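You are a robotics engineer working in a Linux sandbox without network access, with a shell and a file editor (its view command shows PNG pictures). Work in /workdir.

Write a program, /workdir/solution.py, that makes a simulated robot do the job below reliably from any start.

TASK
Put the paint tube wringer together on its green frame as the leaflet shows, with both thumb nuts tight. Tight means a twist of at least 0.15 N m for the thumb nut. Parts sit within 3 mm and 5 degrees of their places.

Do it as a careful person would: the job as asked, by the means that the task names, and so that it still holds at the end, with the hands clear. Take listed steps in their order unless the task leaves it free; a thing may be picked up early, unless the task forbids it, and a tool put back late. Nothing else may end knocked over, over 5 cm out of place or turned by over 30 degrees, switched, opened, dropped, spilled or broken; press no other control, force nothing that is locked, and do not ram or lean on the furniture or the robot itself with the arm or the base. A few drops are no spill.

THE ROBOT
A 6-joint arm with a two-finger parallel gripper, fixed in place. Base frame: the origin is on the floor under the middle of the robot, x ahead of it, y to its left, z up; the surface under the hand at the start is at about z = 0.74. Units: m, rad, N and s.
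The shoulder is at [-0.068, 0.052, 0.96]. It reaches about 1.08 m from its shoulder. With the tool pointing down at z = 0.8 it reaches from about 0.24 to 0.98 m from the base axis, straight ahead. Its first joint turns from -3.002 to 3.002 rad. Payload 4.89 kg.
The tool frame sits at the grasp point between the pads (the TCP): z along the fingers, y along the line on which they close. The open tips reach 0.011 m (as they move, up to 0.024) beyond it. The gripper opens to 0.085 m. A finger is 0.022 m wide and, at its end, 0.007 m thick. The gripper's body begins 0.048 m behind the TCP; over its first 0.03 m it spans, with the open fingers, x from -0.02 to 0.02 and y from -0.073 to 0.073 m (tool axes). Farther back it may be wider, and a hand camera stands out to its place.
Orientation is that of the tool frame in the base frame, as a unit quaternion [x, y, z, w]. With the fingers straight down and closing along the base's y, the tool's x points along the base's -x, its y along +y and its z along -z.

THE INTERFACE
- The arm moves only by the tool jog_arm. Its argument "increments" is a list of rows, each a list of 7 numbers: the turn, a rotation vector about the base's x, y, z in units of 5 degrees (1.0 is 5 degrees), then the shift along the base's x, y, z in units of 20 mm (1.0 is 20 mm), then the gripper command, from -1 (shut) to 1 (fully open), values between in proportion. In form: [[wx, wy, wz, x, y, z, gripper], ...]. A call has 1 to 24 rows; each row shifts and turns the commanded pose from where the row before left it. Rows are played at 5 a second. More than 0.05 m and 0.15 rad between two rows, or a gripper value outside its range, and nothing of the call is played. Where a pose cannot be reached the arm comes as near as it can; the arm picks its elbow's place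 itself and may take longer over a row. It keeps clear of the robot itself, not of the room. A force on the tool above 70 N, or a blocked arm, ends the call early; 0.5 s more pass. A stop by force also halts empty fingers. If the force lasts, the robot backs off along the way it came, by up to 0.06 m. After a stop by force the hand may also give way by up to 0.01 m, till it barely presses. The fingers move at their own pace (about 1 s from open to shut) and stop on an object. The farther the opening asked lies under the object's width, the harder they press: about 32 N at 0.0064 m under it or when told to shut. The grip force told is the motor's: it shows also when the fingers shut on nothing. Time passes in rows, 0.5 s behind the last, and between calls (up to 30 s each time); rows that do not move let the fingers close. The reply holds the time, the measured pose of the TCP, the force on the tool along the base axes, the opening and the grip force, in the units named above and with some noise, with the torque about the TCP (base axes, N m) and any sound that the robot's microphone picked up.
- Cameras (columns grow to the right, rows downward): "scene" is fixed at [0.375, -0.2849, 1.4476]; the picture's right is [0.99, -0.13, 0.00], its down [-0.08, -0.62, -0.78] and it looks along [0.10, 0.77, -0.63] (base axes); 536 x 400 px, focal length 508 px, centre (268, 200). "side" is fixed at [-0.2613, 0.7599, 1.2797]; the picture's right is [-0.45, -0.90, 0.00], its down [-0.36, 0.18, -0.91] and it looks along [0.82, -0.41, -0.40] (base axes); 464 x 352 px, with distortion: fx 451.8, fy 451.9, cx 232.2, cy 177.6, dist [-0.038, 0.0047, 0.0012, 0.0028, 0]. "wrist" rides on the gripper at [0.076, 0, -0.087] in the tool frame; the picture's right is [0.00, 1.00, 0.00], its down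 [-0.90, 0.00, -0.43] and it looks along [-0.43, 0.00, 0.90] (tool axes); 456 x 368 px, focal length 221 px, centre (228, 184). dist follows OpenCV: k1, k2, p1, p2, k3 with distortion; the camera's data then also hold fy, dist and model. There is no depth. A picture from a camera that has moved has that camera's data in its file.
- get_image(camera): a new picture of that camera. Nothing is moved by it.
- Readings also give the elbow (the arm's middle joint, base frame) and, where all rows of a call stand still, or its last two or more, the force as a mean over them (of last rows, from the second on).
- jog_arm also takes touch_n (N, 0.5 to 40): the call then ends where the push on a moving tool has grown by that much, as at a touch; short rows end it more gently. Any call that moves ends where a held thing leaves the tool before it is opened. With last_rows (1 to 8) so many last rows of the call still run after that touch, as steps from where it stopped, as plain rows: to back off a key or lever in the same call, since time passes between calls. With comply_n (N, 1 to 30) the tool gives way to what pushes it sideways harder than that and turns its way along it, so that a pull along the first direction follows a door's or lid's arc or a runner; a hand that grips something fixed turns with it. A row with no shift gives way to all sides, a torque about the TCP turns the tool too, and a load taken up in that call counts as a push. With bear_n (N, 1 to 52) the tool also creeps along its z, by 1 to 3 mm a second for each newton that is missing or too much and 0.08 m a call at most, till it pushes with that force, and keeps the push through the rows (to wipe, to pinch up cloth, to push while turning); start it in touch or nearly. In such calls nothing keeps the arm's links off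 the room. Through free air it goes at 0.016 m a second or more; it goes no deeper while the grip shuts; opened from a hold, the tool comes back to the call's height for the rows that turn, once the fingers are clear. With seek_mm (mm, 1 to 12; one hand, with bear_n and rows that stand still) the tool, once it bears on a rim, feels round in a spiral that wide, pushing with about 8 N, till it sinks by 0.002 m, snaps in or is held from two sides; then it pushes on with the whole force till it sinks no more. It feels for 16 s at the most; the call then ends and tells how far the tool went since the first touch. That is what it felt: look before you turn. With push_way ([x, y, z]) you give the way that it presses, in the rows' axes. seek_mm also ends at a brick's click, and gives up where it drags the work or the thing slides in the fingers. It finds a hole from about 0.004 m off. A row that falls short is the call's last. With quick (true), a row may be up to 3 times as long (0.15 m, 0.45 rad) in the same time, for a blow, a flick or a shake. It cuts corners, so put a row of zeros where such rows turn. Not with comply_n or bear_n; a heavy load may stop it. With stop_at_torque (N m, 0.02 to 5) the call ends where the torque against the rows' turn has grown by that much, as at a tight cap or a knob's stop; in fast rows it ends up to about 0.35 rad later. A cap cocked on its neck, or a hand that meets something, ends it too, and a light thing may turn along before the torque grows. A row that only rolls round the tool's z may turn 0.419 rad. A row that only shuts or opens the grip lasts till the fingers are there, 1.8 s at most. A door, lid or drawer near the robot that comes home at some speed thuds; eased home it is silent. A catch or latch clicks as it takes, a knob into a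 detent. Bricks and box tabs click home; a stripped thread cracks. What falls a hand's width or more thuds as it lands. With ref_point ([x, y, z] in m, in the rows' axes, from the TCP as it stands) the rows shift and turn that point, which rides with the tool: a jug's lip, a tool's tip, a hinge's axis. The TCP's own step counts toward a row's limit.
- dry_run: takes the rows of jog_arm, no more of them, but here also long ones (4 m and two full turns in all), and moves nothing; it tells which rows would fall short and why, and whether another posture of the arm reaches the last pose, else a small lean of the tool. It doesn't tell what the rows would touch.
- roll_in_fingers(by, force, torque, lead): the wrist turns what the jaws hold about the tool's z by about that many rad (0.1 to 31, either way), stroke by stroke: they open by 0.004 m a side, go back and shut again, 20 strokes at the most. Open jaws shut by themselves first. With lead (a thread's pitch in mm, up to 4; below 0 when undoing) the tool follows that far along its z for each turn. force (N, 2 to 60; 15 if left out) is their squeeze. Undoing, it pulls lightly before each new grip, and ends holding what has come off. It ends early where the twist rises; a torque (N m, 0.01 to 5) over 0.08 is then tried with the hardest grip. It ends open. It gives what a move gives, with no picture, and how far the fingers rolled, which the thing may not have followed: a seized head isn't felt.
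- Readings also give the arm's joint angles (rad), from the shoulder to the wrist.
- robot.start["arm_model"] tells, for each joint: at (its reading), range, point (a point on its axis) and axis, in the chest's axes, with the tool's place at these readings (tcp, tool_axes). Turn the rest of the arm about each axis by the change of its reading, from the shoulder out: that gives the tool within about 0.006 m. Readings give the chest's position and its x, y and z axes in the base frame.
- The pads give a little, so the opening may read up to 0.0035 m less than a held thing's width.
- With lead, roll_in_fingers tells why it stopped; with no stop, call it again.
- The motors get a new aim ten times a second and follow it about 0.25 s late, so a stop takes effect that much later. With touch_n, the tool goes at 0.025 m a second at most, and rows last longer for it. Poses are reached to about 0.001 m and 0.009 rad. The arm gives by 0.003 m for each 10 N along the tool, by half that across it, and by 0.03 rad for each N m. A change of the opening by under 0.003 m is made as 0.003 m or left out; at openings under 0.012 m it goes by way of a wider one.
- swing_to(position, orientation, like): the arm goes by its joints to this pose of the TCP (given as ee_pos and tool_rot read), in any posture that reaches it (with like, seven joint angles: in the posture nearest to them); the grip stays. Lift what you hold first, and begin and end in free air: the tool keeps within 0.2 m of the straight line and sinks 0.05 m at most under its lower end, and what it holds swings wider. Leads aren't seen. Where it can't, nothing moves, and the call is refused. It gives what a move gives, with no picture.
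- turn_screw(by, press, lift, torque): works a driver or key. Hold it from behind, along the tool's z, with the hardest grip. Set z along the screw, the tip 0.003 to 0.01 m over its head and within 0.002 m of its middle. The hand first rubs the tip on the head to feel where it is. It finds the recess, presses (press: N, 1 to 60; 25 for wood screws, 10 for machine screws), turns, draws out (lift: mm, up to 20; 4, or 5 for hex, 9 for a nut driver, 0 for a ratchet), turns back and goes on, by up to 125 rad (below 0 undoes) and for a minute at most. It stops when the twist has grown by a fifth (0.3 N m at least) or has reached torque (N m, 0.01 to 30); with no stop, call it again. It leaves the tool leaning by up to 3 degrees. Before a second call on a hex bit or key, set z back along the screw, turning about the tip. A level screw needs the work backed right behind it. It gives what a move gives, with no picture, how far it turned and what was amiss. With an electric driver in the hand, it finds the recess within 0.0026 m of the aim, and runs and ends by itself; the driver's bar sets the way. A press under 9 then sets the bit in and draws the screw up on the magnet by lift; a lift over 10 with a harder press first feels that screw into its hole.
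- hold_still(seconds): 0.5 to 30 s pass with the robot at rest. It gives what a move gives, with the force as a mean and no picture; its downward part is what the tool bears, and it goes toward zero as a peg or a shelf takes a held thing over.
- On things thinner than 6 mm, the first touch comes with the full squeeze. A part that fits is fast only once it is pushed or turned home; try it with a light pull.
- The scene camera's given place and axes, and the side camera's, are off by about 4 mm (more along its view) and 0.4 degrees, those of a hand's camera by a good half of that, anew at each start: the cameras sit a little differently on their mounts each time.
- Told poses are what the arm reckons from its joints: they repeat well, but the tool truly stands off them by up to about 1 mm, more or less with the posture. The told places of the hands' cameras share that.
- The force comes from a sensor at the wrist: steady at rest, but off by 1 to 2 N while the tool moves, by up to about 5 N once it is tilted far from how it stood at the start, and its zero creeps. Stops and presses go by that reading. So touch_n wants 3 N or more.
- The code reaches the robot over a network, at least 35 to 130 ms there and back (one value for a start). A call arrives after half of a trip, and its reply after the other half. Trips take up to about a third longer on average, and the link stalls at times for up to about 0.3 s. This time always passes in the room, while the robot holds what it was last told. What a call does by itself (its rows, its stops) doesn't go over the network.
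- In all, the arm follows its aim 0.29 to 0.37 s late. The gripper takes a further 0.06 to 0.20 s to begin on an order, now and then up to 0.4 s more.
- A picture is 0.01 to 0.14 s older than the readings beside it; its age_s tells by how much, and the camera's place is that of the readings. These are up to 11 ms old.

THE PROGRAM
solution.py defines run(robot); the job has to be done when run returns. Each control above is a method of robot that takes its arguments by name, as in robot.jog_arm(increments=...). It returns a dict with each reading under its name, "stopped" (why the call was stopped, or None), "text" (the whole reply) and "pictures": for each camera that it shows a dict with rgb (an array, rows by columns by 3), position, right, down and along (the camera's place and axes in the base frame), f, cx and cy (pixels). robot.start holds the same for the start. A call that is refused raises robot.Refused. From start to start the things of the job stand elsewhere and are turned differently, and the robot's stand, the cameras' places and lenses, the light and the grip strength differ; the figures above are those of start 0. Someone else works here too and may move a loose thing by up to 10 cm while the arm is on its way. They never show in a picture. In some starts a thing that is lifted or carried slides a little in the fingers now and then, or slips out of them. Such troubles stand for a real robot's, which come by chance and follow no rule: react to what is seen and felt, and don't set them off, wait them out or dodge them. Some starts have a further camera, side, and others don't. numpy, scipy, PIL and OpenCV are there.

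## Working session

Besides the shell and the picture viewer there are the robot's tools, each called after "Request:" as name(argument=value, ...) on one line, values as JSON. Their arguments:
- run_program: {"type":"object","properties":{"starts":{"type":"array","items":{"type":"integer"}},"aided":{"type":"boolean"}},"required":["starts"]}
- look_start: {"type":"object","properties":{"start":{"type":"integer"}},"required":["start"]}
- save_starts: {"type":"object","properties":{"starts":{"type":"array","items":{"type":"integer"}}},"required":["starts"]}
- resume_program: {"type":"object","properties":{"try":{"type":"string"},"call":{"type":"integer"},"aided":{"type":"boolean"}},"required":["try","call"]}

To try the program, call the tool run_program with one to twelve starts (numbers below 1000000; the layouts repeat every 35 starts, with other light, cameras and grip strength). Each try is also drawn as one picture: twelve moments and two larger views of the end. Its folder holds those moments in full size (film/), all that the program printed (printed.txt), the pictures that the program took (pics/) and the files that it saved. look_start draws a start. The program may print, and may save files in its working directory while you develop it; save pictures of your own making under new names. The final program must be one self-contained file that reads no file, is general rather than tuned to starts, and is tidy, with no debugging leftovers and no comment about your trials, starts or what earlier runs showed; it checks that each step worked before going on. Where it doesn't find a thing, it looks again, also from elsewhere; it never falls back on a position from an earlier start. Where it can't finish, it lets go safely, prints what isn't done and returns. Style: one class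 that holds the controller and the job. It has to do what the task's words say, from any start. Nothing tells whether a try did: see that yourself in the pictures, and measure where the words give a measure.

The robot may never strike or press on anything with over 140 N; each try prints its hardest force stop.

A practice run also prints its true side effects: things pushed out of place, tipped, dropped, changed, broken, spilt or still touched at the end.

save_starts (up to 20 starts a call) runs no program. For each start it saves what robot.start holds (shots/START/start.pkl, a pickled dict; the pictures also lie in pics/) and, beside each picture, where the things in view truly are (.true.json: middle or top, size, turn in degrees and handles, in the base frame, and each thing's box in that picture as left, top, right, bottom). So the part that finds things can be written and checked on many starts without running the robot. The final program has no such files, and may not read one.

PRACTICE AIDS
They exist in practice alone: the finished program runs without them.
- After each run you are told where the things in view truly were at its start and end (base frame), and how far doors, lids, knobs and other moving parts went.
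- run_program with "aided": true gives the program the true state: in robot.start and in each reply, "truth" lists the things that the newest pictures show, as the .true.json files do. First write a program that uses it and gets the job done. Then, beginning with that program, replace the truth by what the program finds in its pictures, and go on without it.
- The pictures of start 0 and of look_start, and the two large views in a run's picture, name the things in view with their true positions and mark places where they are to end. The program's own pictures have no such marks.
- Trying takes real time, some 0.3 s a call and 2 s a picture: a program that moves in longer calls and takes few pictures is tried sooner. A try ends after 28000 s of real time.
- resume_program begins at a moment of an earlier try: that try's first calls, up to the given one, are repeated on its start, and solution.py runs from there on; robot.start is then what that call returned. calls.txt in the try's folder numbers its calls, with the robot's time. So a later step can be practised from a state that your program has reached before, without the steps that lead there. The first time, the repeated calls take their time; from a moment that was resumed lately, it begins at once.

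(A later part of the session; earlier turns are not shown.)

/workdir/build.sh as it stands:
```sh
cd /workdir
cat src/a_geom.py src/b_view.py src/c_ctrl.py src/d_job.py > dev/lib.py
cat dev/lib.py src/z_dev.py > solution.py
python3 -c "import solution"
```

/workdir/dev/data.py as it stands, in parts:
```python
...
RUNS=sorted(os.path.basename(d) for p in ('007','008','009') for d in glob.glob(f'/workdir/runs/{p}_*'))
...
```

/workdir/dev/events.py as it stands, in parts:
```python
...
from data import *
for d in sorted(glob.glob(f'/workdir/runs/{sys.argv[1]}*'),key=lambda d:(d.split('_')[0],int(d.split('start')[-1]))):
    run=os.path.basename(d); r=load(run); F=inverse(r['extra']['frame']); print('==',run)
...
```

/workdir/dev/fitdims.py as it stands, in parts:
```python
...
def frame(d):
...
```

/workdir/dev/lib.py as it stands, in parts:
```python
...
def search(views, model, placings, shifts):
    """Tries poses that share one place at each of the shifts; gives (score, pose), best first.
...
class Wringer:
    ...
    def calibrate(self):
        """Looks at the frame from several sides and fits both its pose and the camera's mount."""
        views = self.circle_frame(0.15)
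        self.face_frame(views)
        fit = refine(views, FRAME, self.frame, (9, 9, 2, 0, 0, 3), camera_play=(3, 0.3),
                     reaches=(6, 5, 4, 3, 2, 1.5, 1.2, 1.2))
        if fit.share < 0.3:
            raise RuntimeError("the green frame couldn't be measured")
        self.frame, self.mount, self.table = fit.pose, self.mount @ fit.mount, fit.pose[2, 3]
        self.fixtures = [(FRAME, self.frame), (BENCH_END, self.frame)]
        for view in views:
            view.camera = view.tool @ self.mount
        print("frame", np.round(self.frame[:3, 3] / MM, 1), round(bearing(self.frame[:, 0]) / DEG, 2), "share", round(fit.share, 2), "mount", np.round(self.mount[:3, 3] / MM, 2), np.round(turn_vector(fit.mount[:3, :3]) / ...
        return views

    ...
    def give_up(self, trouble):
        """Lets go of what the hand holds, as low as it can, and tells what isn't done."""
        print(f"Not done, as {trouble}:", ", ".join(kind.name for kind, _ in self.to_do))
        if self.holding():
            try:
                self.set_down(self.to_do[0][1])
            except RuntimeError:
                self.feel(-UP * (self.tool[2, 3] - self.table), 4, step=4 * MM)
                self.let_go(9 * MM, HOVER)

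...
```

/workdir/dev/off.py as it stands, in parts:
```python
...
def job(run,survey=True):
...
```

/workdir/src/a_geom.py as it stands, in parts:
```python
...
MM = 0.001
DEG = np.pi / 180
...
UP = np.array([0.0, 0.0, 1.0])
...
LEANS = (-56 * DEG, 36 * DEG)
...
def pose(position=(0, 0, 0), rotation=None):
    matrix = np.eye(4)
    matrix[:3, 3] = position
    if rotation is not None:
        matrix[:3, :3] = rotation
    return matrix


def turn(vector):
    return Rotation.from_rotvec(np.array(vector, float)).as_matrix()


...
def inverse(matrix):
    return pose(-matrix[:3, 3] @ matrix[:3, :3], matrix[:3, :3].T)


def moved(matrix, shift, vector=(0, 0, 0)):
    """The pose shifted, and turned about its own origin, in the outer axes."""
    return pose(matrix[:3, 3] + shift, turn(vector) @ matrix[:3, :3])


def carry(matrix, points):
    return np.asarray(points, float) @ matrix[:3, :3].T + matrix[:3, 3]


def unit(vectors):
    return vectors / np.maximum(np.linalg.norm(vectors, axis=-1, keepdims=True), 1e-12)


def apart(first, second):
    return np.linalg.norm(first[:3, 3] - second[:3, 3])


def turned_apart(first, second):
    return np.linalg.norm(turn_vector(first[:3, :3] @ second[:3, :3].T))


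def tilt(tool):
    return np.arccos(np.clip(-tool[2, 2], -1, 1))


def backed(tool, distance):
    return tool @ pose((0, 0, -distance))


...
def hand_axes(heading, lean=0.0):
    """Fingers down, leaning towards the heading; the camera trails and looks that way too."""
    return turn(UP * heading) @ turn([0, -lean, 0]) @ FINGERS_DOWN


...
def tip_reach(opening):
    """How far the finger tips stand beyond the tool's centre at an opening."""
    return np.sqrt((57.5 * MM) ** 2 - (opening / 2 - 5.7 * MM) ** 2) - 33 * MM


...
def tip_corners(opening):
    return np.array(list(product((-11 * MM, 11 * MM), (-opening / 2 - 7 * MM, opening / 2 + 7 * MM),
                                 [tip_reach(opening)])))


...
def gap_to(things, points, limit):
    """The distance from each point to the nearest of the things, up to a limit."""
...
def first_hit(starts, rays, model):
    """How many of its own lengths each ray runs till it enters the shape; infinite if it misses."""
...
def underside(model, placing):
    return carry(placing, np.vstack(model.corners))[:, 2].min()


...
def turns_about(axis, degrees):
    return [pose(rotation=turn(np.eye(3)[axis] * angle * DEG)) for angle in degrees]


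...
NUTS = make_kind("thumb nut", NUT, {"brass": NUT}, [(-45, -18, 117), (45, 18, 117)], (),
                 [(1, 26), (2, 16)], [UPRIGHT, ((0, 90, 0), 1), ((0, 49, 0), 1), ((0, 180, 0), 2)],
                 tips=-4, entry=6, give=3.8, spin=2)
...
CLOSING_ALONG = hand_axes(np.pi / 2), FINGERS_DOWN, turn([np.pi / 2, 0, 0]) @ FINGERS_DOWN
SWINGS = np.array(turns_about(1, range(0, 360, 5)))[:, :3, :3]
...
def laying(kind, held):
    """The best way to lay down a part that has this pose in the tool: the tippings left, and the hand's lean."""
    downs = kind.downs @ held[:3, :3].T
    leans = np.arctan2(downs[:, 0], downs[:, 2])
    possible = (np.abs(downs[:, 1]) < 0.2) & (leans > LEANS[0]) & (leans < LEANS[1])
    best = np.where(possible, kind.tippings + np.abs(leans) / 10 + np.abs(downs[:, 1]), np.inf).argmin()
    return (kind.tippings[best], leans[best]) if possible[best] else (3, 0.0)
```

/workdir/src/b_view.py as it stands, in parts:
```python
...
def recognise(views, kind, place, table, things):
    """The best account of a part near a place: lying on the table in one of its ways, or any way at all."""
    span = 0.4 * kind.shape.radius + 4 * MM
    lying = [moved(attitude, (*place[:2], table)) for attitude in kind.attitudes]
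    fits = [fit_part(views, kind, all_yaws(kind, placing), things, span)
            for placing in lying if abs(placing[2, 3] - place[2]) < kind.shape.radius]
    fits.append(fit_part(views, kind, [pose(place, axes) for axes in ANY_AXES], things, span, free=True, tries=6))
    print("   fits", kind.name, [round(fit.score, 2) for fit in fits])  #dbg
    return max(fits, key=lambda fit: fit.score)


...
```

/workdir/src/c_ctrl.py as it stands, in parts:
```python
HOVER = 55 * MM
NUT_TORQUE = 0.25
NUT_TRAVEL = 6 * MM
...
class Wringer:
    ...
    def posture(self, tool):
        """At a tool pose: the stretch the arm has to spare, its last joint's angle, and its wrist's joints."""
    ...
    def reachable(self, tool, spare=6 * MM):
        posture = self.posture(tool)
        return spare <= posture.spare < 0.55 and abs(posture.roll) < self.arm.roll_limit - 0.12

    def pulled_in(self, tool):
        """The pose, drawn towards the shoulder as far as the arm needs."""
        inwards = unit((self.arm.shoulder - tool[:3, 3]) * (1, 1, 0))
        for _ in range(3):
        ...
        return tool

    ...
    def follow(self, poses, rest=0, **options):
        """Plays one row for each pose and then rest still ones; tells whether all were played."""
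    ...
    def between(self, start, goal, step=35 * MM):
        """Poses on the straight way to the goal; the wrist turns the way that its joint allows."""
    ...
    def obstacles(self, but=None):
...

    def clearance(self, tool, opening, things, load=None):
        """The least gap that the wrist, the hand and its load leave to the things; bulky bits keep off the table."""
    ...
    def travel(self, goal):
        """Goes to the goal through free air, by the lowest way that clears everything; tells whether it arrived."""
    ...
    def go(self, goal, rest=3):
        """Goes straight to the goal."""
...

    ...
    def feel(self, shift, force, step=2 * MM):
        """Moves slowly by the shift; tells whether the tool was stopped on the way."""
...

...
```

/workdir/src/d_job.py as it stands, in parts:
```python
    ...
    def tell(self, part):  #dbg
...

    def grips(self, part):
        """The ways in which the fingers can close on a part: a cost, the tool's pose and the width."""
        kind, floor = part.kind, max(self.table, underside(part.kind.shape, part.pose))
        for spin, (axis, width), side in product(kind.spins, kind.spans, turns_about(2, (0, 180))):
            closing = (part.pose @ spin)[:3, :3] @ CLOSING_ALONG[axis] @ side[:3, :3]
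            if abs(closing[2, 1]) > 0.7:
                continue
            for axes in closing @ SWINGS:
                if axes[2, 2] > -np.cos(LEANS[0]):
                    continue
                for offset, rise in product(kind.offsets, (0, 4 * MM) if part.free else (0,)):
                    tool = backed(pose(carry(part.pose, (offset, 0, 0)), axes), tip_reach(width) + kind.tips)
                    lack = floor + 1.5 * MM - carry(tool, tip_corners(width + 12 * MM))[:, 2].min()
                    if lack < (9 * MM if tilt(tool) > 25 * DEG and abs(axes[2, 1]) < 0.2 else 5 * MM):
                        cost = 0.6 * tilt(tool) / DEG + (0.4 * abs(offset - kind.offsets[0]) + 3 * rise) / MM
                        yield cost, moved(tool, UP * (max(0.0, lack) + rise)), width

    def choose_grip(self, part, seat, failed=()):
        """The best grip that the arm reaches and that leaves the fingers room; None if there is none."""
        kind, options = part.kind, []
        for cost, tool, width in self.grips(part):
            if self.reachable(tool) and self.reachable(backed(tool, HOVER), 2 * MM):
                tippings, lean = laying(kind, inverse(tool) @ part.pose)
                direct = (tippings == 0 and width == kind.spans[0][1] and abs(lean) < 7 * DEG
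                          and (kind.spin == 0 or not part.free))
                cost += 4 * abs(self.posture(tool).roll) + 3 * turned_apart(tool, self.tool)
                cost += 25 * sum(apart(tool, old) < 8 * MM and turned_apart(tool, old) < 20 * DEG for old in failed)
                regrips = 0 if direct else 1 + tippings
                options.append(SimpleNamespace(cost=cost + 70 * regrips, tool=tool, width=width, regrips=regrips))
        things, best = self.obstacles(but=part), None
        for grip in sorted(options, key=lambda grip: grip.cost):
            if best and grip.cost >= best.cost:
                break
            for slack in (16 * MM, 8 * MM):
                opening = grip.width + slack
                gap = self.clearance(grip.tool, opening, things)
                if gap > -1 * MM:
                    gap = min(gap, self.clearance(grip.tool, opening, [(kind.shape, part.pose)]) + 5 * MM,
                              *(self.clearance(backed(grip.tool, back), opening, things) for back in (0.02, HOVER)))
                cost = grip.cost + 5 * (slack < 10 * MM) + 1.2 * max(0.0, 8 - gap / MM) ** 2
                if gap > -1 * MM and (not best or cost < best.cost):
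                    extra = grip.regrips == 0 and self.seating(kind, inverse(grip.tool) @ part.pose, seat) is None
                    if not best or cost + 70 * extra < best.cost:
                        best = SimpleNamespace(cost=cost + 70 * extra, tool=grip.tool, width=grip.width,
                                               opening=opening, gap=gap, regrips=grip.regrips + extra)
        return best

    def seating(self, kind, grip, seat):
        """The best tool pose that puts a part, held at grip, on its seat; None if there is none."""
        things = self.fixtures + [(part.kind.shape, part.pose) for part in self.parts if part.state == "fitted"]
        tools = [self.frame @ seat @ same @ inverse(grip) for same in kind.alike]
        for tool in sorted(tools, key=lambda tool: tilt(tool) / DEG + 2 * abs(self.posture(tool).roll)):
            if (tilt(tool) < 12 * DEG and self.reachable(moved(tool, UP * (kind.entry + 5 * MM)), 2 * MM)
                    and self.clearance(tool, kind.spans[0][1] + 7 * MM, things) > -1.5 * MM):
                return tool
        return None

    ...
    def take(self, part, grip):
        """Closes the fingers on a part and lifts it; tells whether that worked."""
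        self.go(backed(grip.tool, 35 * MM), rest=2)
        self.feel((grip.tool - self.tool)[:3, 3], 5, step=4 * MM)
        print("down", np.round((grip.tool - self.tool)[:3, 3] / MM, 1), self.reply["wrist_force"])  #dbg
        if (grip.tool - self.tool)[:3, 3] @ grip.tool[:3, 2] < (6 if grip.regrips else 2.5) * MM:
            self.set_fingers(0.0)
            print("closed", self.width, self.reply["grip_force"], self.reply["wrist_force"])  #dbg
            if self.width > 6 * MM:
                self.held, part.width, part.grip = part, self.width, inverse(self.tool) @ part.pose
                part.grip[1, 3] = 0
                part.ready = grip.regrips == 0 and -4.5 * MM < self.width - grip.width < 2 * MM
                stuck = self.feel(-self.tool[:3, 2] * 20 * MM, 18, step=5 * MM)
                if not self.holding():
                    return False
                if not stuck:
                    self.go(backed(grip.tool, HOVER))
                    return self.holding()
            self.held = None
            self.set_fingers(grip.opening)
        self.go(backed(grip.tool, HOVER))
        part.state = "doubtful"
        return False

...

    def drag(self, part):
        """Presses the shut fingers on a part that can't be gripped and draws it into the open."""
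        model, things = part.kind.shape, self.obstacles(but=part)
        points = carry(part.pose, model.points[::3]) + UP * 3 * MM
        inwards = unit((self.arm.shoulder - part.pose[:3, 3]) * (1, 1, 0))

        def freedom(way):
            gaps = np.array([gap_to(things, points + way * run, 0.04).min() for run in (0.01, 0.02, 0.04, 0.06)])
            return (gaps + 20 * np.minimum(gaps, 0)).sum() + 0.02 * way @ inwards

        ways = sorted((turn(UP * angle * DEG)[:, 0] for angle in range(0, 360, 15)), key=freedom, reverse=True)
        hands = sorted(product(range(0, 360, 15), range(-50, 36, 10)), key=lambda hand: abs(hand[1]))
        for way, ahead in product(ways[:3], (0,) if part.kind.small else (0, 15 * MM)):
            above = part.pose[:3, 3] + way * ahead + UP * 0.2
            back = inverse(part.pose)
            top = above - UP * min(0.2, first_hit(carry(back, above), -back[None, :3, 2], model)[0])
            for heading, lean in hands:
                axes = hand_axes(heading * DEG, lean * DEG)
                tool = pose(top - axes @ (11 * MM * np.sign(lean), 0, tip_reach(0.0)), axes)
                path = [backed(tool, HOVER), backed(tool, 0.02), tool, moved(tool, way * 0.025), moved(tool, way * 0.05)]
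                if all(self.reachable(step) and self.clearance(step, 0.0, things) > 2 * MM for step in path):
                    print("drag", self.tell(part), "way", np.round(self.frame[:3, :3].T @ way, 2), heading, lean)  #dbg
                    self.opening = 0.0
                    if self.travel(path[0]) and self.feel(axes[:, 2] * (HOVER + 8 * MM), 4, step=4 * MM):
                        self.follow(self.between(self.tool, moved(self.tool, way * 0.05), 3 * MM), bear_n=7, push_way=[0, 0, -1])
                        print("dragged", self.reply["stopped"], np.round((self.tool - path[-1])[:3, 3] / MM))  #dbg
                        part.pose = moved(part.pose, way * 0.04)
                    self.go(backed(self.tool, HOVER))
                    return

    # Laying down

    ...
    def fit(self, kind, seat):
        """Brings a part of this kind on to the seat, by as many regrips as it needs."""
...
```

```bash
cd /workdir && python3 - <<'EOF'
s=open('src/d_job.py').read()
a=s.index('    def grips(self, part):'); b=s.index('    def seating(self, kind, grip, seat):')
s=s[:a]+'''    def grips(self, part):
        """The ways in which the fingers can close on a part: a cost, the tool's pose, the width, and
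        the part's pose in the tool, once the pads have set it straight."""
        kind, floor = part.kind, max(self.table, underside(part.kind.shape, part.pose))
        cants = (0, 1, -1, 2, -2) if kind.spin is None else (0,)
        for spin, (axis, width), side, cant in product(kind.spins, kind.spans, turns_about(2, (0, 180)), cants):
            closing = (part.pose @ spin)[:3, :3] @ CLOSING_ALONG[axis] @ side[:3, :3]
            straightened = moved(part.pose, 0, unit(np.cross(closing[:, 1], UP)) * cant * min(0.1, 2 * MM / width))
            closing = straightened[:3, :3] @ part.pose[:3, :3].T @ closing
            if abs(closing[2, 1]) > 0.7:
                continue
            for axes in closing @ SWINGS:
                if axes[2, 2] > -np.cos(LEANS[0]):
                    continue
                for offset, rise in product(kind.offsets, (0, 4 * MM) if part.free else (0,)):
                    tool = backed(pose(carry(part.pose, (offset, 0, 0)), axes), tip_reach(width) + kind.tips)
                    lack = floor + 1.5 * MM - carry(tool, tip_corners(width + 12 * MM))[:, 2].min()
                    if lack < (9 * MM if tilt(tool) > 25 * DEG and abs(axes[2, 1]) < 0.2 else 5 * MM):
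                        tool = moved(tool, UP * (max(0.0, lack) + rise))
                        cost = 0.6 * tilt(tool) / DEG + (0.4 * abs(offset - kind.offsets[0]) + 3 * rise) / MM
                        yield cost + 12 * abs(cant), tool, width, inverse(tool) @ straightened

    def choose_grip(self, part, seat, failed=()):
        """The best grip that the arm reaches and that leaves the fingers room; None if there is none."""
        kind, options = part.kind, []
        for cost, tool, width, hold in self.grips(part):
            if self.reachable(tool) and self.reachable(backed(tool, HOVER), 2 * MM):
                tippings, lean = laying(kind, hold)
                direct = (tippings == 0 and width == kind.spans[0][1] and abs(lean) < 7 * DEG
                          and (kind.spin == 0 or not part.free))
                cost += 4 * abs(self.posture(tool).roll) + 3 * turned_apart(tool, self.tool)
                cost += 25 * sum(apart(tool, old) < 8 * MM and turned_apart(tool, old) < 20 * DEG for old in failed)
                regrips = 0 if direct else 1 + tippings
                options.append(SimpleNamespace(cost=cost + 70 * regrips, tool=tool, width=width, hold=hold, regrips=regrips))
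        things, best = self.obstacles(but=part), None
        for grip in sorted(options, key=lambda grip: grip.cost):
            if best and grip.cost >= best.cost:
                break
            for slack in (16 * MM, 8 * MM):
                opening = grip.width + slack
                gap = self.clearance(grip.tool, opening, things)
                if gap > -1 * MM:
                    gap = min(gap, self.clearance(grip.tool, opening, [(kind.shape, part.pose)]) + 5 * MM,
                              *(self.clearance(backed(grip.tool, back), opening, things) for back in (0.02, HOVER)))
                cost = grip.cost + 5 * (slack < 10 * MM) + 1.2 * max(0.0, 8 - gap / MM) ** 2
                if gap > -1 * MM and (not best or cost < best.cost):
                    extra = grip.regrips == 0 and self.seating(kind, grip.hold, seat) is None
                    if not best or cost + 70 * extra < best.cost:
                        best = SimpleNamespace(**{**vars(grip), "cost": cost + 70 * extra, "opening": opening,
                                                  "gap": gap, "regrips": grip.regrips + extra})
        return best

'''+s[b:]
s=s.replace("part.grip = part, self.width, inverse(self.tool) @ part.pose","part.grip = part, self.width, inverse(self.tool) @ grip.tool @ grip.hold")
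a=s.index('    def drag(self, part):'); b=s.index('    # Laying down')
s=s[:a]+'''    def choose_drag(self, part):
        """The tool's pose and way for drawing a part into the open; None if there is none."""
        model, things, centre = part.kind.shape, self.obstacles(but=part), part.pose[:3, 3]
        points = carry(part.pose, model.points[::3]) + UP * 3 * MM
        outwards = unit((centre - self.arm.shoulder) * (1, 1, 0))
        pull = 0.01 + max(0.0, np.linalg.norm(centre - self.arm.shoulder) - 0.92)

        def freedom(way):
            gaps = np.array([gap_to(things, points + way * run, 0.04).min() for run in (0.01, 0.02, 0.04, 0.06)])
            return (gaps + 20 * np.minimum(gaps, 0)).sum() - pull * way @ outwards

        def possible(tools):
            return all(self.reachable(tool) and self.clearance(tool, 0.0, things) > 2 * MM for tool in tools)

        above, back = centre + UP * 0.2, inverse(part.pose)
        top = above - UP * min(0.2, first_hit(carry(back, above + 6 * MM * (part.kind is NUTS) * outwards), -back[None, :3, 2], model)[0])
        tools = []
        for lean, towards, heading in product((0, 12, 25, 38, 50), range(0, 360, 30), range(0, 360, 30)):
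            axes = turn(turn(UP * towards * DEG)[:, 0] * lean * DEG) @ hand_axes(heading * DEG)
            tips = tip_corners(0.0) @ axes.T
            tool = pose(top - tips[tips[:, 2] < tips[:, 2].min() + 2 * MM].mean(axis=0), axes)
            if (lean or not towards) and possible([tool, backed(tool, 0.02), backed(tool, HOVER)]):
                tools.append(tool)
        for way in sorted((turn(UP * angle * DEG)[:, 0] for angle in range(0, 360, 15)), key=freedom, reverse=True):
            for tool in tools:
                if possible([moved(tool, way * DRAG), moved(tool, way * DRAG / 2), backed(moved(tool, way * DRAG), HOVER)]):
                    return tool, way
        return None

    def drag(self, part):
        """Presses the shut fingers on a part that can't be gripped and draws it into the open."""
        choice = self.choose_drag(part)
        if choice is None:
            raise RuntimeError(f"the {part.kind.name} lies where the hand can't get at it")
        tool, way = choice
        print("drag", self.tell(part), "way", np.round(self.frame[:3, :3].T @ way, 2), "tilt", round(tilt(tool) / DEG))  #dbg
        self.opening = 0.0
        if self.travel(backed(tool, HOVER)) and self.feel(tool[:3, 2] * (HOVER + 8 * MM), 4, step=4 * MM):
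            print("touch", np.round((self.tool - tool)[:3, 3] / MM, 1))  #dbg
            self.follow(self.between(self.tool, moved(self.tool, way * DRAG), 3 * MM), bear_n=7, push_way=[0, 0, -1])
            print("dragged", self.reply["stopped"], np.round((self.tool - tool)[:3, 3] / MM), self.reply["wrist_force"])  #dbg
            part.pose = moved(part.pose, (self.tool - tool)[:3, 3] * (0.8, 0.8, 0))
        self.go(self.pulled_in(backed(self.tool, HOVER)))

'''+s[b:]
open('src/d_job.py','w').write(s)
s=open('src/c_ctrl.py').read()
s=s.replace("NUT_TORQUE = 0.25","DRAG = 50 * MM\nNUT_TORQUE = 0.25")
open('src/c_ctrl.py','w').write(s)
EOF
sh build.sh; cd dev; cat > t3.py <<'EOF'
from off import *
import time
lib.print=lambda *a,**k:None
runs=RUNS+['015_start4','015_start8','015_start11']
for run in runs[int(sys.argv[1])::2]:
    j,r,V=job(run); o=[]; t0=time.time(); worst=0
    for kind,seat in j.to_do:
        parts=[p for p in j.parts if p.kind is kind and p.state!='fitted']
        part=min(parts,key=lambda p:apart(p.pose,j.frame@seat))
        t1=time.time(); g=j.choose_grip(part,seat); worst=max(worst,time.time()-t1)
        if g is None: o.append(kind.name[:5]+' NONE drag %s'%(j.choose_drag(part) is not None))
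        elif g.regrips or g.gap<5*MM or tilt(g.tool)>7*DEG: o.append('%s r%d t%d c%d g%.0f'%(kind.name[:7],g.regrips,tilt(g.tool)/DEG,abs(np.arcsin(g.tool[2,1]))/DEG,g.gap/MM))
        part.pose=j.frame@seat; part.state='fitted'
    print(run[9:],'%.0fs %.1f'%(time.time()-t0,worst),o,flush=True)
EOF
export OMP_NUM_THREADS=1; (python3 t3.py 0 > o0.txt 2>&1 &  python3 t3.py 1 > o1.txt 2>&1; wait); cat o0.txt o1.txt
```

```text
0 5s 1.2 ['pressur r0 t4 c0 g3']
1 5s 1.1 []
12 5s 1.2 ['brass s r1 t20 c0 g13', 'upper r r0 t10 c9 g13', 'pressur r0 t7 c5 g6']
14 4s 0.8 []
2 5s 1.2 ['brass s r0 t7 c5 g8']
5 5s 0.8 ['drive r r0 t20 c19 g8']
7 4s 0.8 []
16 6s 2.2 ['drive r r0 t20 c19 g8']
20 5s 1.2 ['drive r r0 t10 c9 g7', 'brass s r1 t11 c5 g12', 'pressur r0 t7 c5 g8']
23 4s 1.0 ['upper r r0 t20 c19 g-1']
26 3s 0.7 ['thumb n r1 t9 c0 g8']
30 5s 1.2 ['drive r r1 t18 c0 g6', 'pressur r0 t7 c5 g1']
32 4s 1.1 ['thumb n r0 t4 c0 g2']
4 5s 1.3 ['drive r r0 t13 c9 g6']
11 6s 1.3 ['pressur r0 t12 c11 g-0']
27 5s 1.3 ['upper r r0 t20 c19 g10', 'pressur r1 t18 c11 g7']
10 6s 1.3 []
13 4s 0.8 ['upper r r0 t11 c10 g13', 'thumb n r1 t20 c0 g13']
15 5s 0.9 ['upper r r0 t9 c10 g12']
3 7s 2.3 ['thumb n r0 t4 c0 g2']
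6 4s 0.8 []
9 5s 1.5 ['upper r r0 t11 c10 g13']
18 4s 1.0 ['upper r r0 t9 c10 g13']
21 5s 1.2 ['brass s r0 t7 c5 g1']
24 5s 1.2 []
28 4s 1.0 ['brass s r0 t7 c5 g12']
31 5s 1.1 ['drive r r0 t20 c19 g7', 'upper r r0 t9 c10 g6']
33 5s 0.9 ['upper r r0 t20 c19 g2', 'press NONE drag True']
8 5s 1.1 ['upper r r0 t11 c10 g8']
```

```bash
cd /workdir && python3 - <<'EOF'
s=open('src/d_job.py').read()
s=s.replace('''        """The ways in which the fingers can close on a part: a cost, the tool's pose, the width, and
        the part's pose in the tool, once the pads have set it straight."""''','''        """The ways in which the fingers can close on a part: a cost, the tool's pose, the width, and
        whether the pads meet it squarely."""''')
s=s.replace('''            straightened = moved(part.pose, 0, unit(np.cross(closing[:, 1], UP)) * cant * min(0.1, 2 * MM / width))
            closing = straightened[:3, :3] @ part.pose[:3, :3].T @ closing
''','''            closing = turn(unit(np.cross(closing[:, 1], UP)) * cant * min(0.1, 2 * MM / width)) @ closing
''')
s=s.replace("yield cost + 12 * abs(cant), tool, width, inverse(tool) @ straightened","yield cost + 8 * abs(cant), tool, width, cant == 0")
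s=s.replace('''        for cost, tool, width, hold in self.grips(part):
            if self.reachable(tool) and self.reachable(backed(tool, HOVER), 2 * MM):
                tippings, lean = laying(kind, hold)
                direct = (tippings == 0 and width''','''        for cost, tool, width, square in self.grips(part):
            if self.reachable(tool) and self.reachable(backed(tool, HOVER), 2 * MM):
                tippings, lean = laying(kind, inverse(tool) @ part.pose)
                direct = (square and tippings == 0 and width''')
s=s.replace("tool=tool, width=width, hold=hold, regrips=regrips","tool=tool, width=width, regrips=regrips")
s=s.replace("self.seating(kind, grip.hold, seat)","self.seating(kind, inverse(grip.tool) @ part.pose, seat)")
s=s.replace("inverse(self.tool) @ grip.tool @ grip.hold","inverse(self.tool) @ part.pose")
open('src/d_job.py','w').write(s)
s=open('src/a_geom.py').read()
s=s.replace("possible = (np.abs(downs[:, 1]) < 0.2)","possible = (np.abs(downs[:, 1]) < 0.22)")
open('src/a_geom.py','w').write(s)
s=open('src/b_view.py').read()
s=s.replace('''[round(fit.score, 2) for fit in fits])''','''np.round([fit.score for fit in fits], 2))''')
open('src/b_view.py','w').write(s)
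EOF
sh build.sh; cd dev; export OMP_NUM_THREADS=1; (python3 t3.py 0 > o0.txt 2>&1 &  python3 t3.py 1 > o1.txt 2>&1; wait); cat o0.txt o1.txt | grep -v '\[\]'
```

```text
0 4s 1.1 ['pressur r0 t4 c0 g3']
1 4s 0.9 ['brass s r0 t0 c0 g2']
12 4s 1.0 ['brass s r1 t20 c0 g13', 'upper r r0 t10 c10 g13', 'pressur r0 t0 c0 g4']
2 5s 1.4 ['brass s r0 t4 c0 g4']
5 4s 0.9 ['drive r r0 t20 c19 g8']
16 5s 1.3 ['drive r r0 t20 c19 g8']
20 4s 1.1 ['drive r r0 t10 c9 g7', 'brass s r1 t11 c5 g12', 'pressur r1 t0 c0 g7']
23 5s 0.9 ['upper r r0 t20 c19 g-1']
26 4s 0.9 ['thumb n r1 t9 c0 g8']
30 5s 1.5 ['drive r r1 t18 c0 g6', 'pressur r1 t10 c9 g6']
32 4s 1.2 ['thumb n r0 t4 c0 g2']
4 7s 1.8 ['drive r r0 t13 c9 g6']
11 6s 1.2 ['pressur r1 t17 c9 g2']
27 5s 1.0 ['upper r r0 t19 c19 g10', 'pressur r1 t18 c11 g7']
13 4s 0.8 ['upper r r0 t11 c10 g13', 'thumb n r1 t20 c0 g13']
15 4s 0.8 ['upper r r0 t9 c10 g12']
3 5s 1.4 ['thumb n r0 t4 c0 g2']
9 3s 0.8 ['upper r r0 t11 c10 g13']
18 4s 1.0 ['upper r r0 t9 c10 g13']
21 5s 1.0 ['brass s r1 t31 c11 g7']
28 4s 0.8 ['brass s r1 t9 c0 g13']
31 5s 1.4 ['drive r r0 t20 c19 g7', 'upper r r0 t9 c10 g6']
33 5s 0.9 ['upper r r0 t20 c19 g2', 'press NONE drag True']
8 5s 1.3 ['upper r r0 t11 c10 g8']
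```

Request:
run_program(starts=[27,33,23,11], aided=true)

```text
start 27: the program ran to its end; ended at 856 s after 247 calls; force stops 0; side effects: none; picture: runs/018_start27/film.png
truly, at the start (base frame, m): drive roller middle [0.486, 0.477, 0.757], turned -27.0 degrees; upper roller middle [0.736, 0.372, 0.754], turned -31.0 degrees; brass spacer middle [0.484, 0.668, 0.746], turned -121.0 degrees; pressure block middle [0.682, 0.724, 0.747], turned -139.0 degrees; brass spacer middle [0.799, 0.547, 0.746], turned 178.0 degrees; pressure block middle [0.754, 0.512, 0.747], turned -3.0 degrees; bridge plate middle [0.651, 0.377, 0.745], turned 142.0 degrees; thumb nut middle [0.656, 0.529, 0.748], turned 104.0 degrees; thumb nut middle [0.606, 0.734, 0.748], turned 160.0 degrees
truly, at the end (base frame, m): drive roller middle [0.691, 0.61, 0.782], turned -45.0 degrees; upper roller middle [0.678, 0.622, 0.81], turned -45.0 degrees; brass spacer middle [0.647, 0.654, 0.796], turned -45.0 degrees; pressure block middle [0.646, 0.654, 0.825], turned 135.0 degrees; pressure block middle [0.71, 0.591, 0.825], turned -45.0 degrees; bridge plate middle [0.679, 0.623, 0.838], turned 135.0 degrees; thumb nut middle [0.723, 0.603, 0.851], turned 64.0 degrees; thumb nut middle [0.634, 0.642, 0.851], turned 159.0 degrees; leaflet middle [0.849, 0.835, 0.873], turned -44.0 degrees; roller rest middle [0.824, 0.395, 0.753], turned -68.0 degrees

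start 33: the program ran to its end; ended at 1077 s after 337 calls; force stops 0; side effects: none; picture: runs/018_start33/film.png
truly, at the start (base frame, m): drive roller middle [0.751, 0.261, 0.757], turned 120.0 degrees; upper roller middle [0.766, 0.484, 0.753], turned -176.0 degrees; brass spacer middle [0.715, 0.45, 0.746], turned 150.0 degrees; pressure block middle [0.642, 0.429, 0.747], turned 135.0 degrees; brass spacer middle [0.513, 0.767, 0.746], turned -4.0 degrees; pressure block middle [0.791, 0.664, 0.747], turned 24.0 degrees; bridge plate middle [0.525, 0.543, 0.745], turned 7.0 degrees; thumb nut middle [0.533, 0.685, 0.748], turned -165.0 degrees; thumb nut middle [0.577, 0.394, 0.748], turned -159.0 degrees
truly, at the end (base frame, m): drive roller middle [0.726, 0.574, 0.782], turned -45.0 degrees; upper roller middle [0.714, 0.587, 0.81], turned 135.0 degrees; brass spacer middle [0.683, 0.619, 0.796], turned 135.0 degrees; pressure block middle [0.746, 0.556, 0.825], turned 135.0 degrees; brass spacer middle [0.746, 0.555, 0.796], turned -45.0 degrees; pressure block middle [0.682, 0.619, 0.825], turned 135.0 degrees; bridge plate middle [0.714, 0.587, 0.838], turned -45.0 degrees; thumb nut middle [0.67, 0.606, 0.851], turned 164.0 degrees; thumb nut middle [0.759, 0.568, 0.851], turned 179.0 degrees; roller rest middle [0.849, 0.438, 0.753], turned -45.0 degrees; leaflet middle [0.869, 0.84, 0.873], turned -42.0 degrees

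start 23: the program ran to its end; ended at 1649 s after 473 calls; force stops 0; side effects: none; picture: runs/018_start23/film.png
truly, at the start (base frame, m): drive roller middle [0.81, 0.163, 0.757], turned -130.0 degrees; upper roller middle [0.726, 0.398, 0.753], turned -155.0 degrees; brass spacer middle [0.584, 0.522, 0.746], turned -157.0 degrees; pressure block middle [0.476, 0.387, 0.747], turned -124.0 degrees; brass spacer middle [0.592, 0.589, 0.746], turned -162.0 degrees; pressure block middle [0.764, 0.576, 0.747], turned -44.0 degrees; bridge plate middle [0.484, 0.531, 0.745], turned -133.0 degrees; thumb nut middle [0.421, 0.594, 0.748], turned -6.0 degrees; thumb nut middle [0.71, 0.639, 0.748], turned 59.0 degrees
truly, at the end (base frame, m): drive roller middle [0.691, 0.469, 0.782], turned -45.0 degrees; upper roller middle [0.679, 0.481, 0.81], turned 135.0 degrees; brass spacer middle [0.647, 0.513, 0.796], turned -45.0 degrees; pressure block middle [0.711, 0.449, 0.825], turned -45.0 degrees; brass spacer middle [0.71, 0.449, 0.796], turned -45.0 degrees; pressure block middle [0.647, 0.513, 0.825], turned -45.0 degrees; bridge plate middle [0.679, 0.481, 0.838], turned 135.0 degrees; thumb nut middle [0.723, 0.462, 0.851], turned -57.0 degrees; thumb nut middle [0.634, 0.5, 0.851], turned 38.0 degrees; roller rest middle [0.813, 0.332, 0.753], turned -45.0 degrees; leaflet middle [0.846, 0.704, 0.873], turned -44.0 degrees

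start 11: the program ran to its end; ended at 1014 s after 314 calls; force stops 0; side effects: none; picture: runs/018_start11/film.png
truly, at the start (base frame, m): drive roller middle [0.71, 0.133, 0.757], turned -39.0 degrees; upper roller middle [0.826, 0.392, 0.753], turned 139.0 degrees; brass spacer middle [0.725, 0.489, 0.746], turned -153.0 degrees; pressure block middle [0.647, 0.531, 0.747], turned -158.0 degrees; brass spacer middle [0.612, 0.363, 0.746], turned -100.0 degrees; pressure block middle [0.576, 0.535, 0.747], turned 49.0 degrees; bridge plate middle [0.46, 0.45, 0.745], turned 91.0 degrees; thumb nut middle [0.541, 0.256, 0.748], turned -109.0 degrees; thumb nut middle [0.739, 0.383, 0.748], turned -92.0 degrees; teal colour block middle [0.272, 0.668, 0.748], turned -39.0 degrees; red colour block middle [0.332, 0.728, 0.748], turned -39.0 degrees
truly, at the end (base frame, m): drive roller middle [0.656, 0.433, 0.782], turned -45.0 degrees; upper roller middle [0.643, 0.445, 0.81], turned 135.0 degrees; brass spacer middle [0.612, 0.478, 0.796], turned 135.0 degrees; pressure block middle [0.612, 0.477, 0.825], turned 135.0 degrees; brass spacer middle [0.675, 0.414, 0.796], turned -45.0 degrees; pressure block middle [0.675, 0.414, 0.825], turned 135.0 degrees; bridge plate middle [0.644, 0.446, 0.838], turned -45.0 degrees; thumb nut middle [0.688, 0.426, 0.851], turned -143.0 degrees; thumb nut middle [0.599, 0.465, 0.851], turned -83.0 degrees; leaflet middle [0.824, 0.616, 0.873], turned -44.0 degrees; roller rest middle [0.778, 0.297, 0.753], turned -45.0 degrees
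```

```bash
cd /workdir/dev; ls ../runs/018_start23; cat > summ.py <<'EOF'
"""summ.py RUNPREFIX [v]: the unusual lines of each run's notes"""
import sys,glob,re,os
for d in sorted(glob.glob(f'/workdir/runs/{sys.argv[1]}*'),key=lambda d:(d.split('_')[0],int(d.split('start')[-1]))):
    L=open(d+'/notes.txt').read().split('\n')
    c=lambda w:sum(w in l for l in L)
    ins=[(l.split()[2][:3],float(re.search(r'short (\S+)',l)[1])) for l in L if '] insert' in l]
    print('==',os.path.basename(d),'grips',c('] closed'),'parks',c('] parking'),'inspects',c('] inspect'),'lost',c('] lost'),'drags',c('] drag '),'|',' '.join(f'{n}{s}' for n,s in ins),[l for l in L if 'Not done' in l or 'Error' in l or 'cpu' in l])
    if len(sys.argv)>2:
        for l in L:
            w=l.split()
            if len(w)<2: continue
            k=w[1]; show=k in('lost','drag','dragged','touch','parking','set','seek','inspect','measured','inject')
            if k in('inspect','measured') and 'roller' in l and int(w[0][1:-1])<130 and not any('] lost' in m and 'roller' in m for m in L) and float(re.findall(r' (\d\.\d+)',l)[-3 if k=='measured' else -1])>0.4: show=False
            if k=='grip': show='regrips 0' not in l or float(re.search(r'gap (\S+)',l)[1])<4
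            if k=='sight': show=float(w[4])<0.42 or int(w[-1])>6
            if k=='down': show=max(abs(float(x)) for x in re.findall(r'-?\d+\.\d*',l.split(']')[1]))>1.5
            if k=='insert': show=float(re.search(r'short (\S+)',l)[1])>2.2
            if k=='height': a=[float(x) for x in re.findall(r'-?\d+\.\d*',l)]; show=a[0]*1.15<max(a[1:3]) or a[0]<0.35 or abs(a[3])>1.5
            if show: print('  ',re.sub(r' +',' ',l).replace('np.float64','')[:190])
EOF
python3 summ.py 018 v
```

```text
calls.txt
film
film.png
notes.txt
pics
printed.txt
rec.pkl
solution.py
== 018_start11 grips 11 parks 1 inspects 6 lost 0 drags 0 | dri0.4 bra0.0 bra-0.1 upp-0.0 pre-0.4 pre-0.5 bri0.6 thu-0.2 thu5.6 thu-0.1 ['[314] cpu 152']
   [34] inspect drive roller [ 250. -176. 16.] 0.39
   [84] inspect brass spacer [26. 88. 6.] 0.0
   [105] inspect brass spacer [-70. 105. 6.] 0.63
   [105] measured brass spacer [-70. 101.9 5.8] x[0.22 0.98 0. ] z[0. 0. 1.] measured | err [0. 0.8 0.6] yaw 0 tilt 0 vs 0,0 0.63 0.73 0.75
   [105] grip brass spacer 44 tilt 0 regrips 0 gap 3.1 width 0.019
   [150] inspect upper roller [166. 92. 13.] 0.57
   [150] measured upper roller [166.1 91.2 13.3] x[-1. -0.07 0. ] z[0. 0. 1.] measured | err [-0.3 1.5 1.1] yaw 0 tilt 0 vs 0,0 0.57 0.64 0.79
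   [169] grip pressure block 141 tilt 30 regrips 1 gap 2.6 width 0.019
   [176] parking 0 30 1
   [178] set down -1.0
   [188] inspect pressure block [-216. 36. 7.] 0.45
   [188] measured pressure block [-216.5 35.6 6.7] x[0.37 0.93 0. ] z[0. 0. 1.] measured | err [-0.5 0.3 0.6] yaw 1 tilt 0 vs 0,0 0.45 0.52 0.76
   [298] insert thumb nut 0 short 5.6 [0.3 0. ] [-1.0, -1.4, 0.1] [0.11, 0.01, 0.01]
   [299] seek stopped in row 6: it sank and bears again, or is held from two sides; the commanded pose is now the measured one [-0.0006, -0.0002, -0.0058]
   [303] height thumb nut [0.55 0.46 0.28] [-1.7 1.3 6.9]
== 018_start23 grips 12 parks 1 inspects 15 lost 1 drags 1 | dri7.4 dri7.1 dri7.1 dri0.9 bra0.2 bra-0.2 upp0.3 pre1.8 pre1.7 bri0.7 thu-0.4 thu0.0 ['[473] cpu 466']
   [50] insert drive roller 0 short 7.4 [-0.5 0.2] [0.6, 0.1, 1.3] [-0.03, 0.06, 0.01]
   [58] insert drive roller 1 short 7.1 [-0.9 0.2] [1.3, 0.1, 1.2] [0.03, 0.02, -0.02]
   [71] insert drive roller -1 short 7.1 [-2. 1.8] [3.8, -1.6, 1.4] [0.05, 0.01, -0.24]
   [73] parking 0 0 1
   [75] set down 11.2
   [151] inspect upper roller [ 91. -25. 13.] 0.36
   [172] inspect upper roller [ 85. -40. 6.] 0.32
   [172] measured upper roller [ 88.7 -24.1 13.3] x[0.28 0.96 0. ] z[0. 0. 1.] measured | err [-2. 3.3 0.1] yaw 3 tilt 0 vs 0,0 0.36 0.44 0.65
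   [172] grip upper roller 223 tilt 51 regrips 1 gap -0.9 width 0.027
   [174] sight upper roller 0.39 [ 1.2 0.5 -0. ] 0
   [176] down [10.3 4.1 -9.9] [0.2, 0.4, 0.2]
   [185] inspect upper roller [ 89. -23. 13.] 0.37
   [206] inspect upper roller [ 85. -40. 6.] 0.32
   [206] measured upper roller [ 93.8 -19.2 13.3] x[0.35 0.94 0. ] z[0. 0. 1.] measured | err [5. 3.1 0.1] yaw 0 tilt 0 vs 0,0 0.37 0.52 0.51
   [206] drag upper roller [ 93.8 -19.2 13.3] x[0.35 0.94 0. ] z[0. 0. 1.] measured | err [5. 3.1 0.1] yaw 0 tilt 0 vs 0,0 way [ 0.26 -0.97 0. ] tilt 12
   [208] touch [ 0.5 0.9 -0.2]
   [209] dragged None [-24. -39. -27.] [1.9, 3.9, 6.6]
   [219] inspect upper roller [102. -55. 13.] 0.33
   [240] inspect upper roller [ 80. -50. 6.] 0.35
   [248] inspect upper roller [ -5. -35. 21.] 0.56
   [248] measured upper roller [ 85.3 -38.1 13.2] x[0.38 0.93 0. ] z[0. 0. 1.] measured | err [-0.3 -0.2 0.1] yaw 0 tilt 56 vs 0,0 0.56 0.66 0.72
   [248] grip upper roller 98 tilt 21 regrips 0 gap 0.1 width 0.027
   [250] sight upper roller 0.33 [-2.4 5.2 0. ] 3
   [250] grip upper roller 188 tilt 27 regrips 1 gap -0.9 width 0.027
   [252] sight upper roller 0.28 [11.2 3.5 0. ] 2
   [254] down [ 2.9 3.6 -9. ] [-1.5, 0.0, -0.9]
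   [263] inspect upper roller [ 80. -36. 13.] 0.33
   [284] inspect upper roller [ 80. -45. 6.] 0.34
   [292] inspect upper roller [ -5. -35. 21.] 0.54
   [292] measured upper roller [ 85.3 -38.1 13.3] x[0.38 0.93 0. ] z[0. 0. 1.] measured | err [-0.3 -0.3 0.1] yaw 0 tilt 56 vs 0,0 0.54 0.64 0.72
   [292] grip upper roller 96 tilt 21 regrips 0 gap 0.2 width 0.027
   [294] sight upper roller 0.28 [-1.7 4.8 -0. ] 4
   [357] lost bridge plate [-145.6 -86.6 5. ] x[0.71 0.71 0. ] z[0. 0. 1.] lost | err [30.3 -8. -0.2] yaw 43 tilt 0 vs 0,0
   [372] inspect bridge plate [-206. -90. 6.] 0.89
   [372] measured bridge plate [-196.7 -106.1 4.7] x[-0.5 0.87 0. ] z[0. 0. 1.] measured | err [-0.6 0.4 -0.5] yaw 0 tilt 0 vs 0,0 0.89 0.95 0.88
   [430] inspect thumb nut [-262. -103. 8.] 0.0
   [444] inspect thumb nut [-213. -96. 11.] 0.65
   [444] measured thumb nut [-211.6 -95.8 8. ] x[ 0.71 0.71 -0. ] z[0. 0. 1.] measured | err [-0.9 0.3 -0.2] yaw 12 tilt 0 vs 0,0 0.65 0.72 0.81
== 018_start27 grips 10 parks 1 inspects 3 lost 0 drags 0 | dri0.6 bra-0.1 bra0.1 upp1.1 pre-0.5 pre-0.6 bri0.6 thu-0.2 thu4.8 thu-0.7 ['[247] cpu 105']
   [117] grip pressure block 112 tilt 19 regrips 1 gap 6.8 width 0.019
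   [124] parking 0 15 1
   [126] set down -0.2
   [136] inspect pressure block [-144. -108. 9.] 0.66
   [136] measured pressure block [-143.6 -109.5 6.8] x[0.08 1. 0. ] z[0. 0. 1.] measured | err [-0.6 0.6 0.4] yaw 1 tilt 0 vs 0,0 0.66 0.74 0.8
   [230] insert thumb nut 0 short 4.8 [-0.1 0. ] [-0.8, 0.8, -1.0] [-0.11, -0.12, 0.0]
   [231] seek stopped in row 6: it sank and bears again, or is held from two sides; the commanded pose is now the measured one [-0.0009, -0.0004, -0.0058]
   [235] height thumb nut [0.81 0.26 0.34] [-1.6 2.8 7.3]
   [246] height thumb nut [0.81 0.32 0.38] [-1.7 2.4 7. ]
== 018_start33 grips 12 parks 1 inspects 8 lost 1 drags 1 | dri-0.3 bra-0.7 bra-0.5 upp1.1 pre-0.3 pre-0.9 bri0.8 thu-0.5 thu-0.0 ['[337] cpu 180']
   [76] height brass spacer [0.59 0.6 0.68] [-0.1 1.5 6.5]
   [101] grip upper roller 46 tilt 21 regrips 0 gap 3.7 width 0.027
   [103] sight upper roller 0.25 [4.6 6.1 0. ] 1
   [125] inspect pressure block [ -0. 109. 7.] 0.55
   [125] measured pressure block [ -0.4 107.7 6.5] x[0.36 0.93 0. ] z[0. 0. 1.] measured | err [-1.1 -0.4 0.3] yaw 0 tilt 0 vs 0,0 0.55 0.64 0.75
   [125] grip pressure block 185 tilt 19 regrips 1 gap -0.1 width 0.019
   [127] sight pressure block 0.0 [0. 0. 0.] 0
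   [140] inspect pressure block [ -0. 108. 7.] 0.0
   [160] inspect pressure block [ 65. 105. 6.] 0.64
   [160] measured pressure block [ 65. 102.9 6.8] x[0.24 0.97 0. ] z[0. 0. 1.] measured | err [-1.3 -0.1 0.6] yaw 0 tilt 0 vs 0,0 0.64 0.72 0.77
   [160] drag pressure block [ 65. 102.9 6.8] x[0.24 0.97 0. ] z[0. 0. 1.] measured | err [-1.3 -0.1 0.6] yaw 0 tilt 0 vs 0,0 way [-0.97 -0.26 0. ] tilt 25
   [163] touch [ 1.9 0.6 -1.5]
   [164] dragged None [-40. 25. -2.] [1.3, -2.6, 6.4]
   [174] inspect pressure block [29. 94. 7.] 0.55
   [174] measured pressure block [18.2 89.8 6.8] x[0.24 0.97 0. ] z[0. 0. 1.] measured | err [-0.6 -0.2 0.6] yaw 0 tilt 0 vs 0,0 0.55 0.64 0.73
   [174] grip pressure block 166 tilt 14 regrips 1 gap 0.3 width 0.024
   [181] parking 0 10 1
   [183] set down -0.7
   [193] inspect pressure block [ 169. -156. 8.] 0.63
   [193] measured pressure block [ 169.4 -155.1 7.2] x[0.24 0.97 0. ] z[0. 0. 1.] measured | err [-0. 0.7 1. ] yaw 0 tilt 0 vs 0,0 0.63 0.7 0.79
   [202] lost pressure block [ 6.8 -38. 7. ] x[0.71 0.71 0. ] z[0. 0. 1.] lost | err [21.9 95.6 0.8] yaw 6 tilt 180 vs 0,0
   [224] inspect pressure block [ 60. -120. 6.] 0.62
   [224] measured pressure block [ 58.5 -121.3 7.1] x[0.77 0.63 0. ] z[0. 0. 1.] measured | err [-0.5 0.1 0.9] yaw 0 tilt 180 vs 0,0 0.62 0.7 0.77
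   [328] height thumb nut [0.75 0.53 0.37] [-1.8 0.2 7.2]
```

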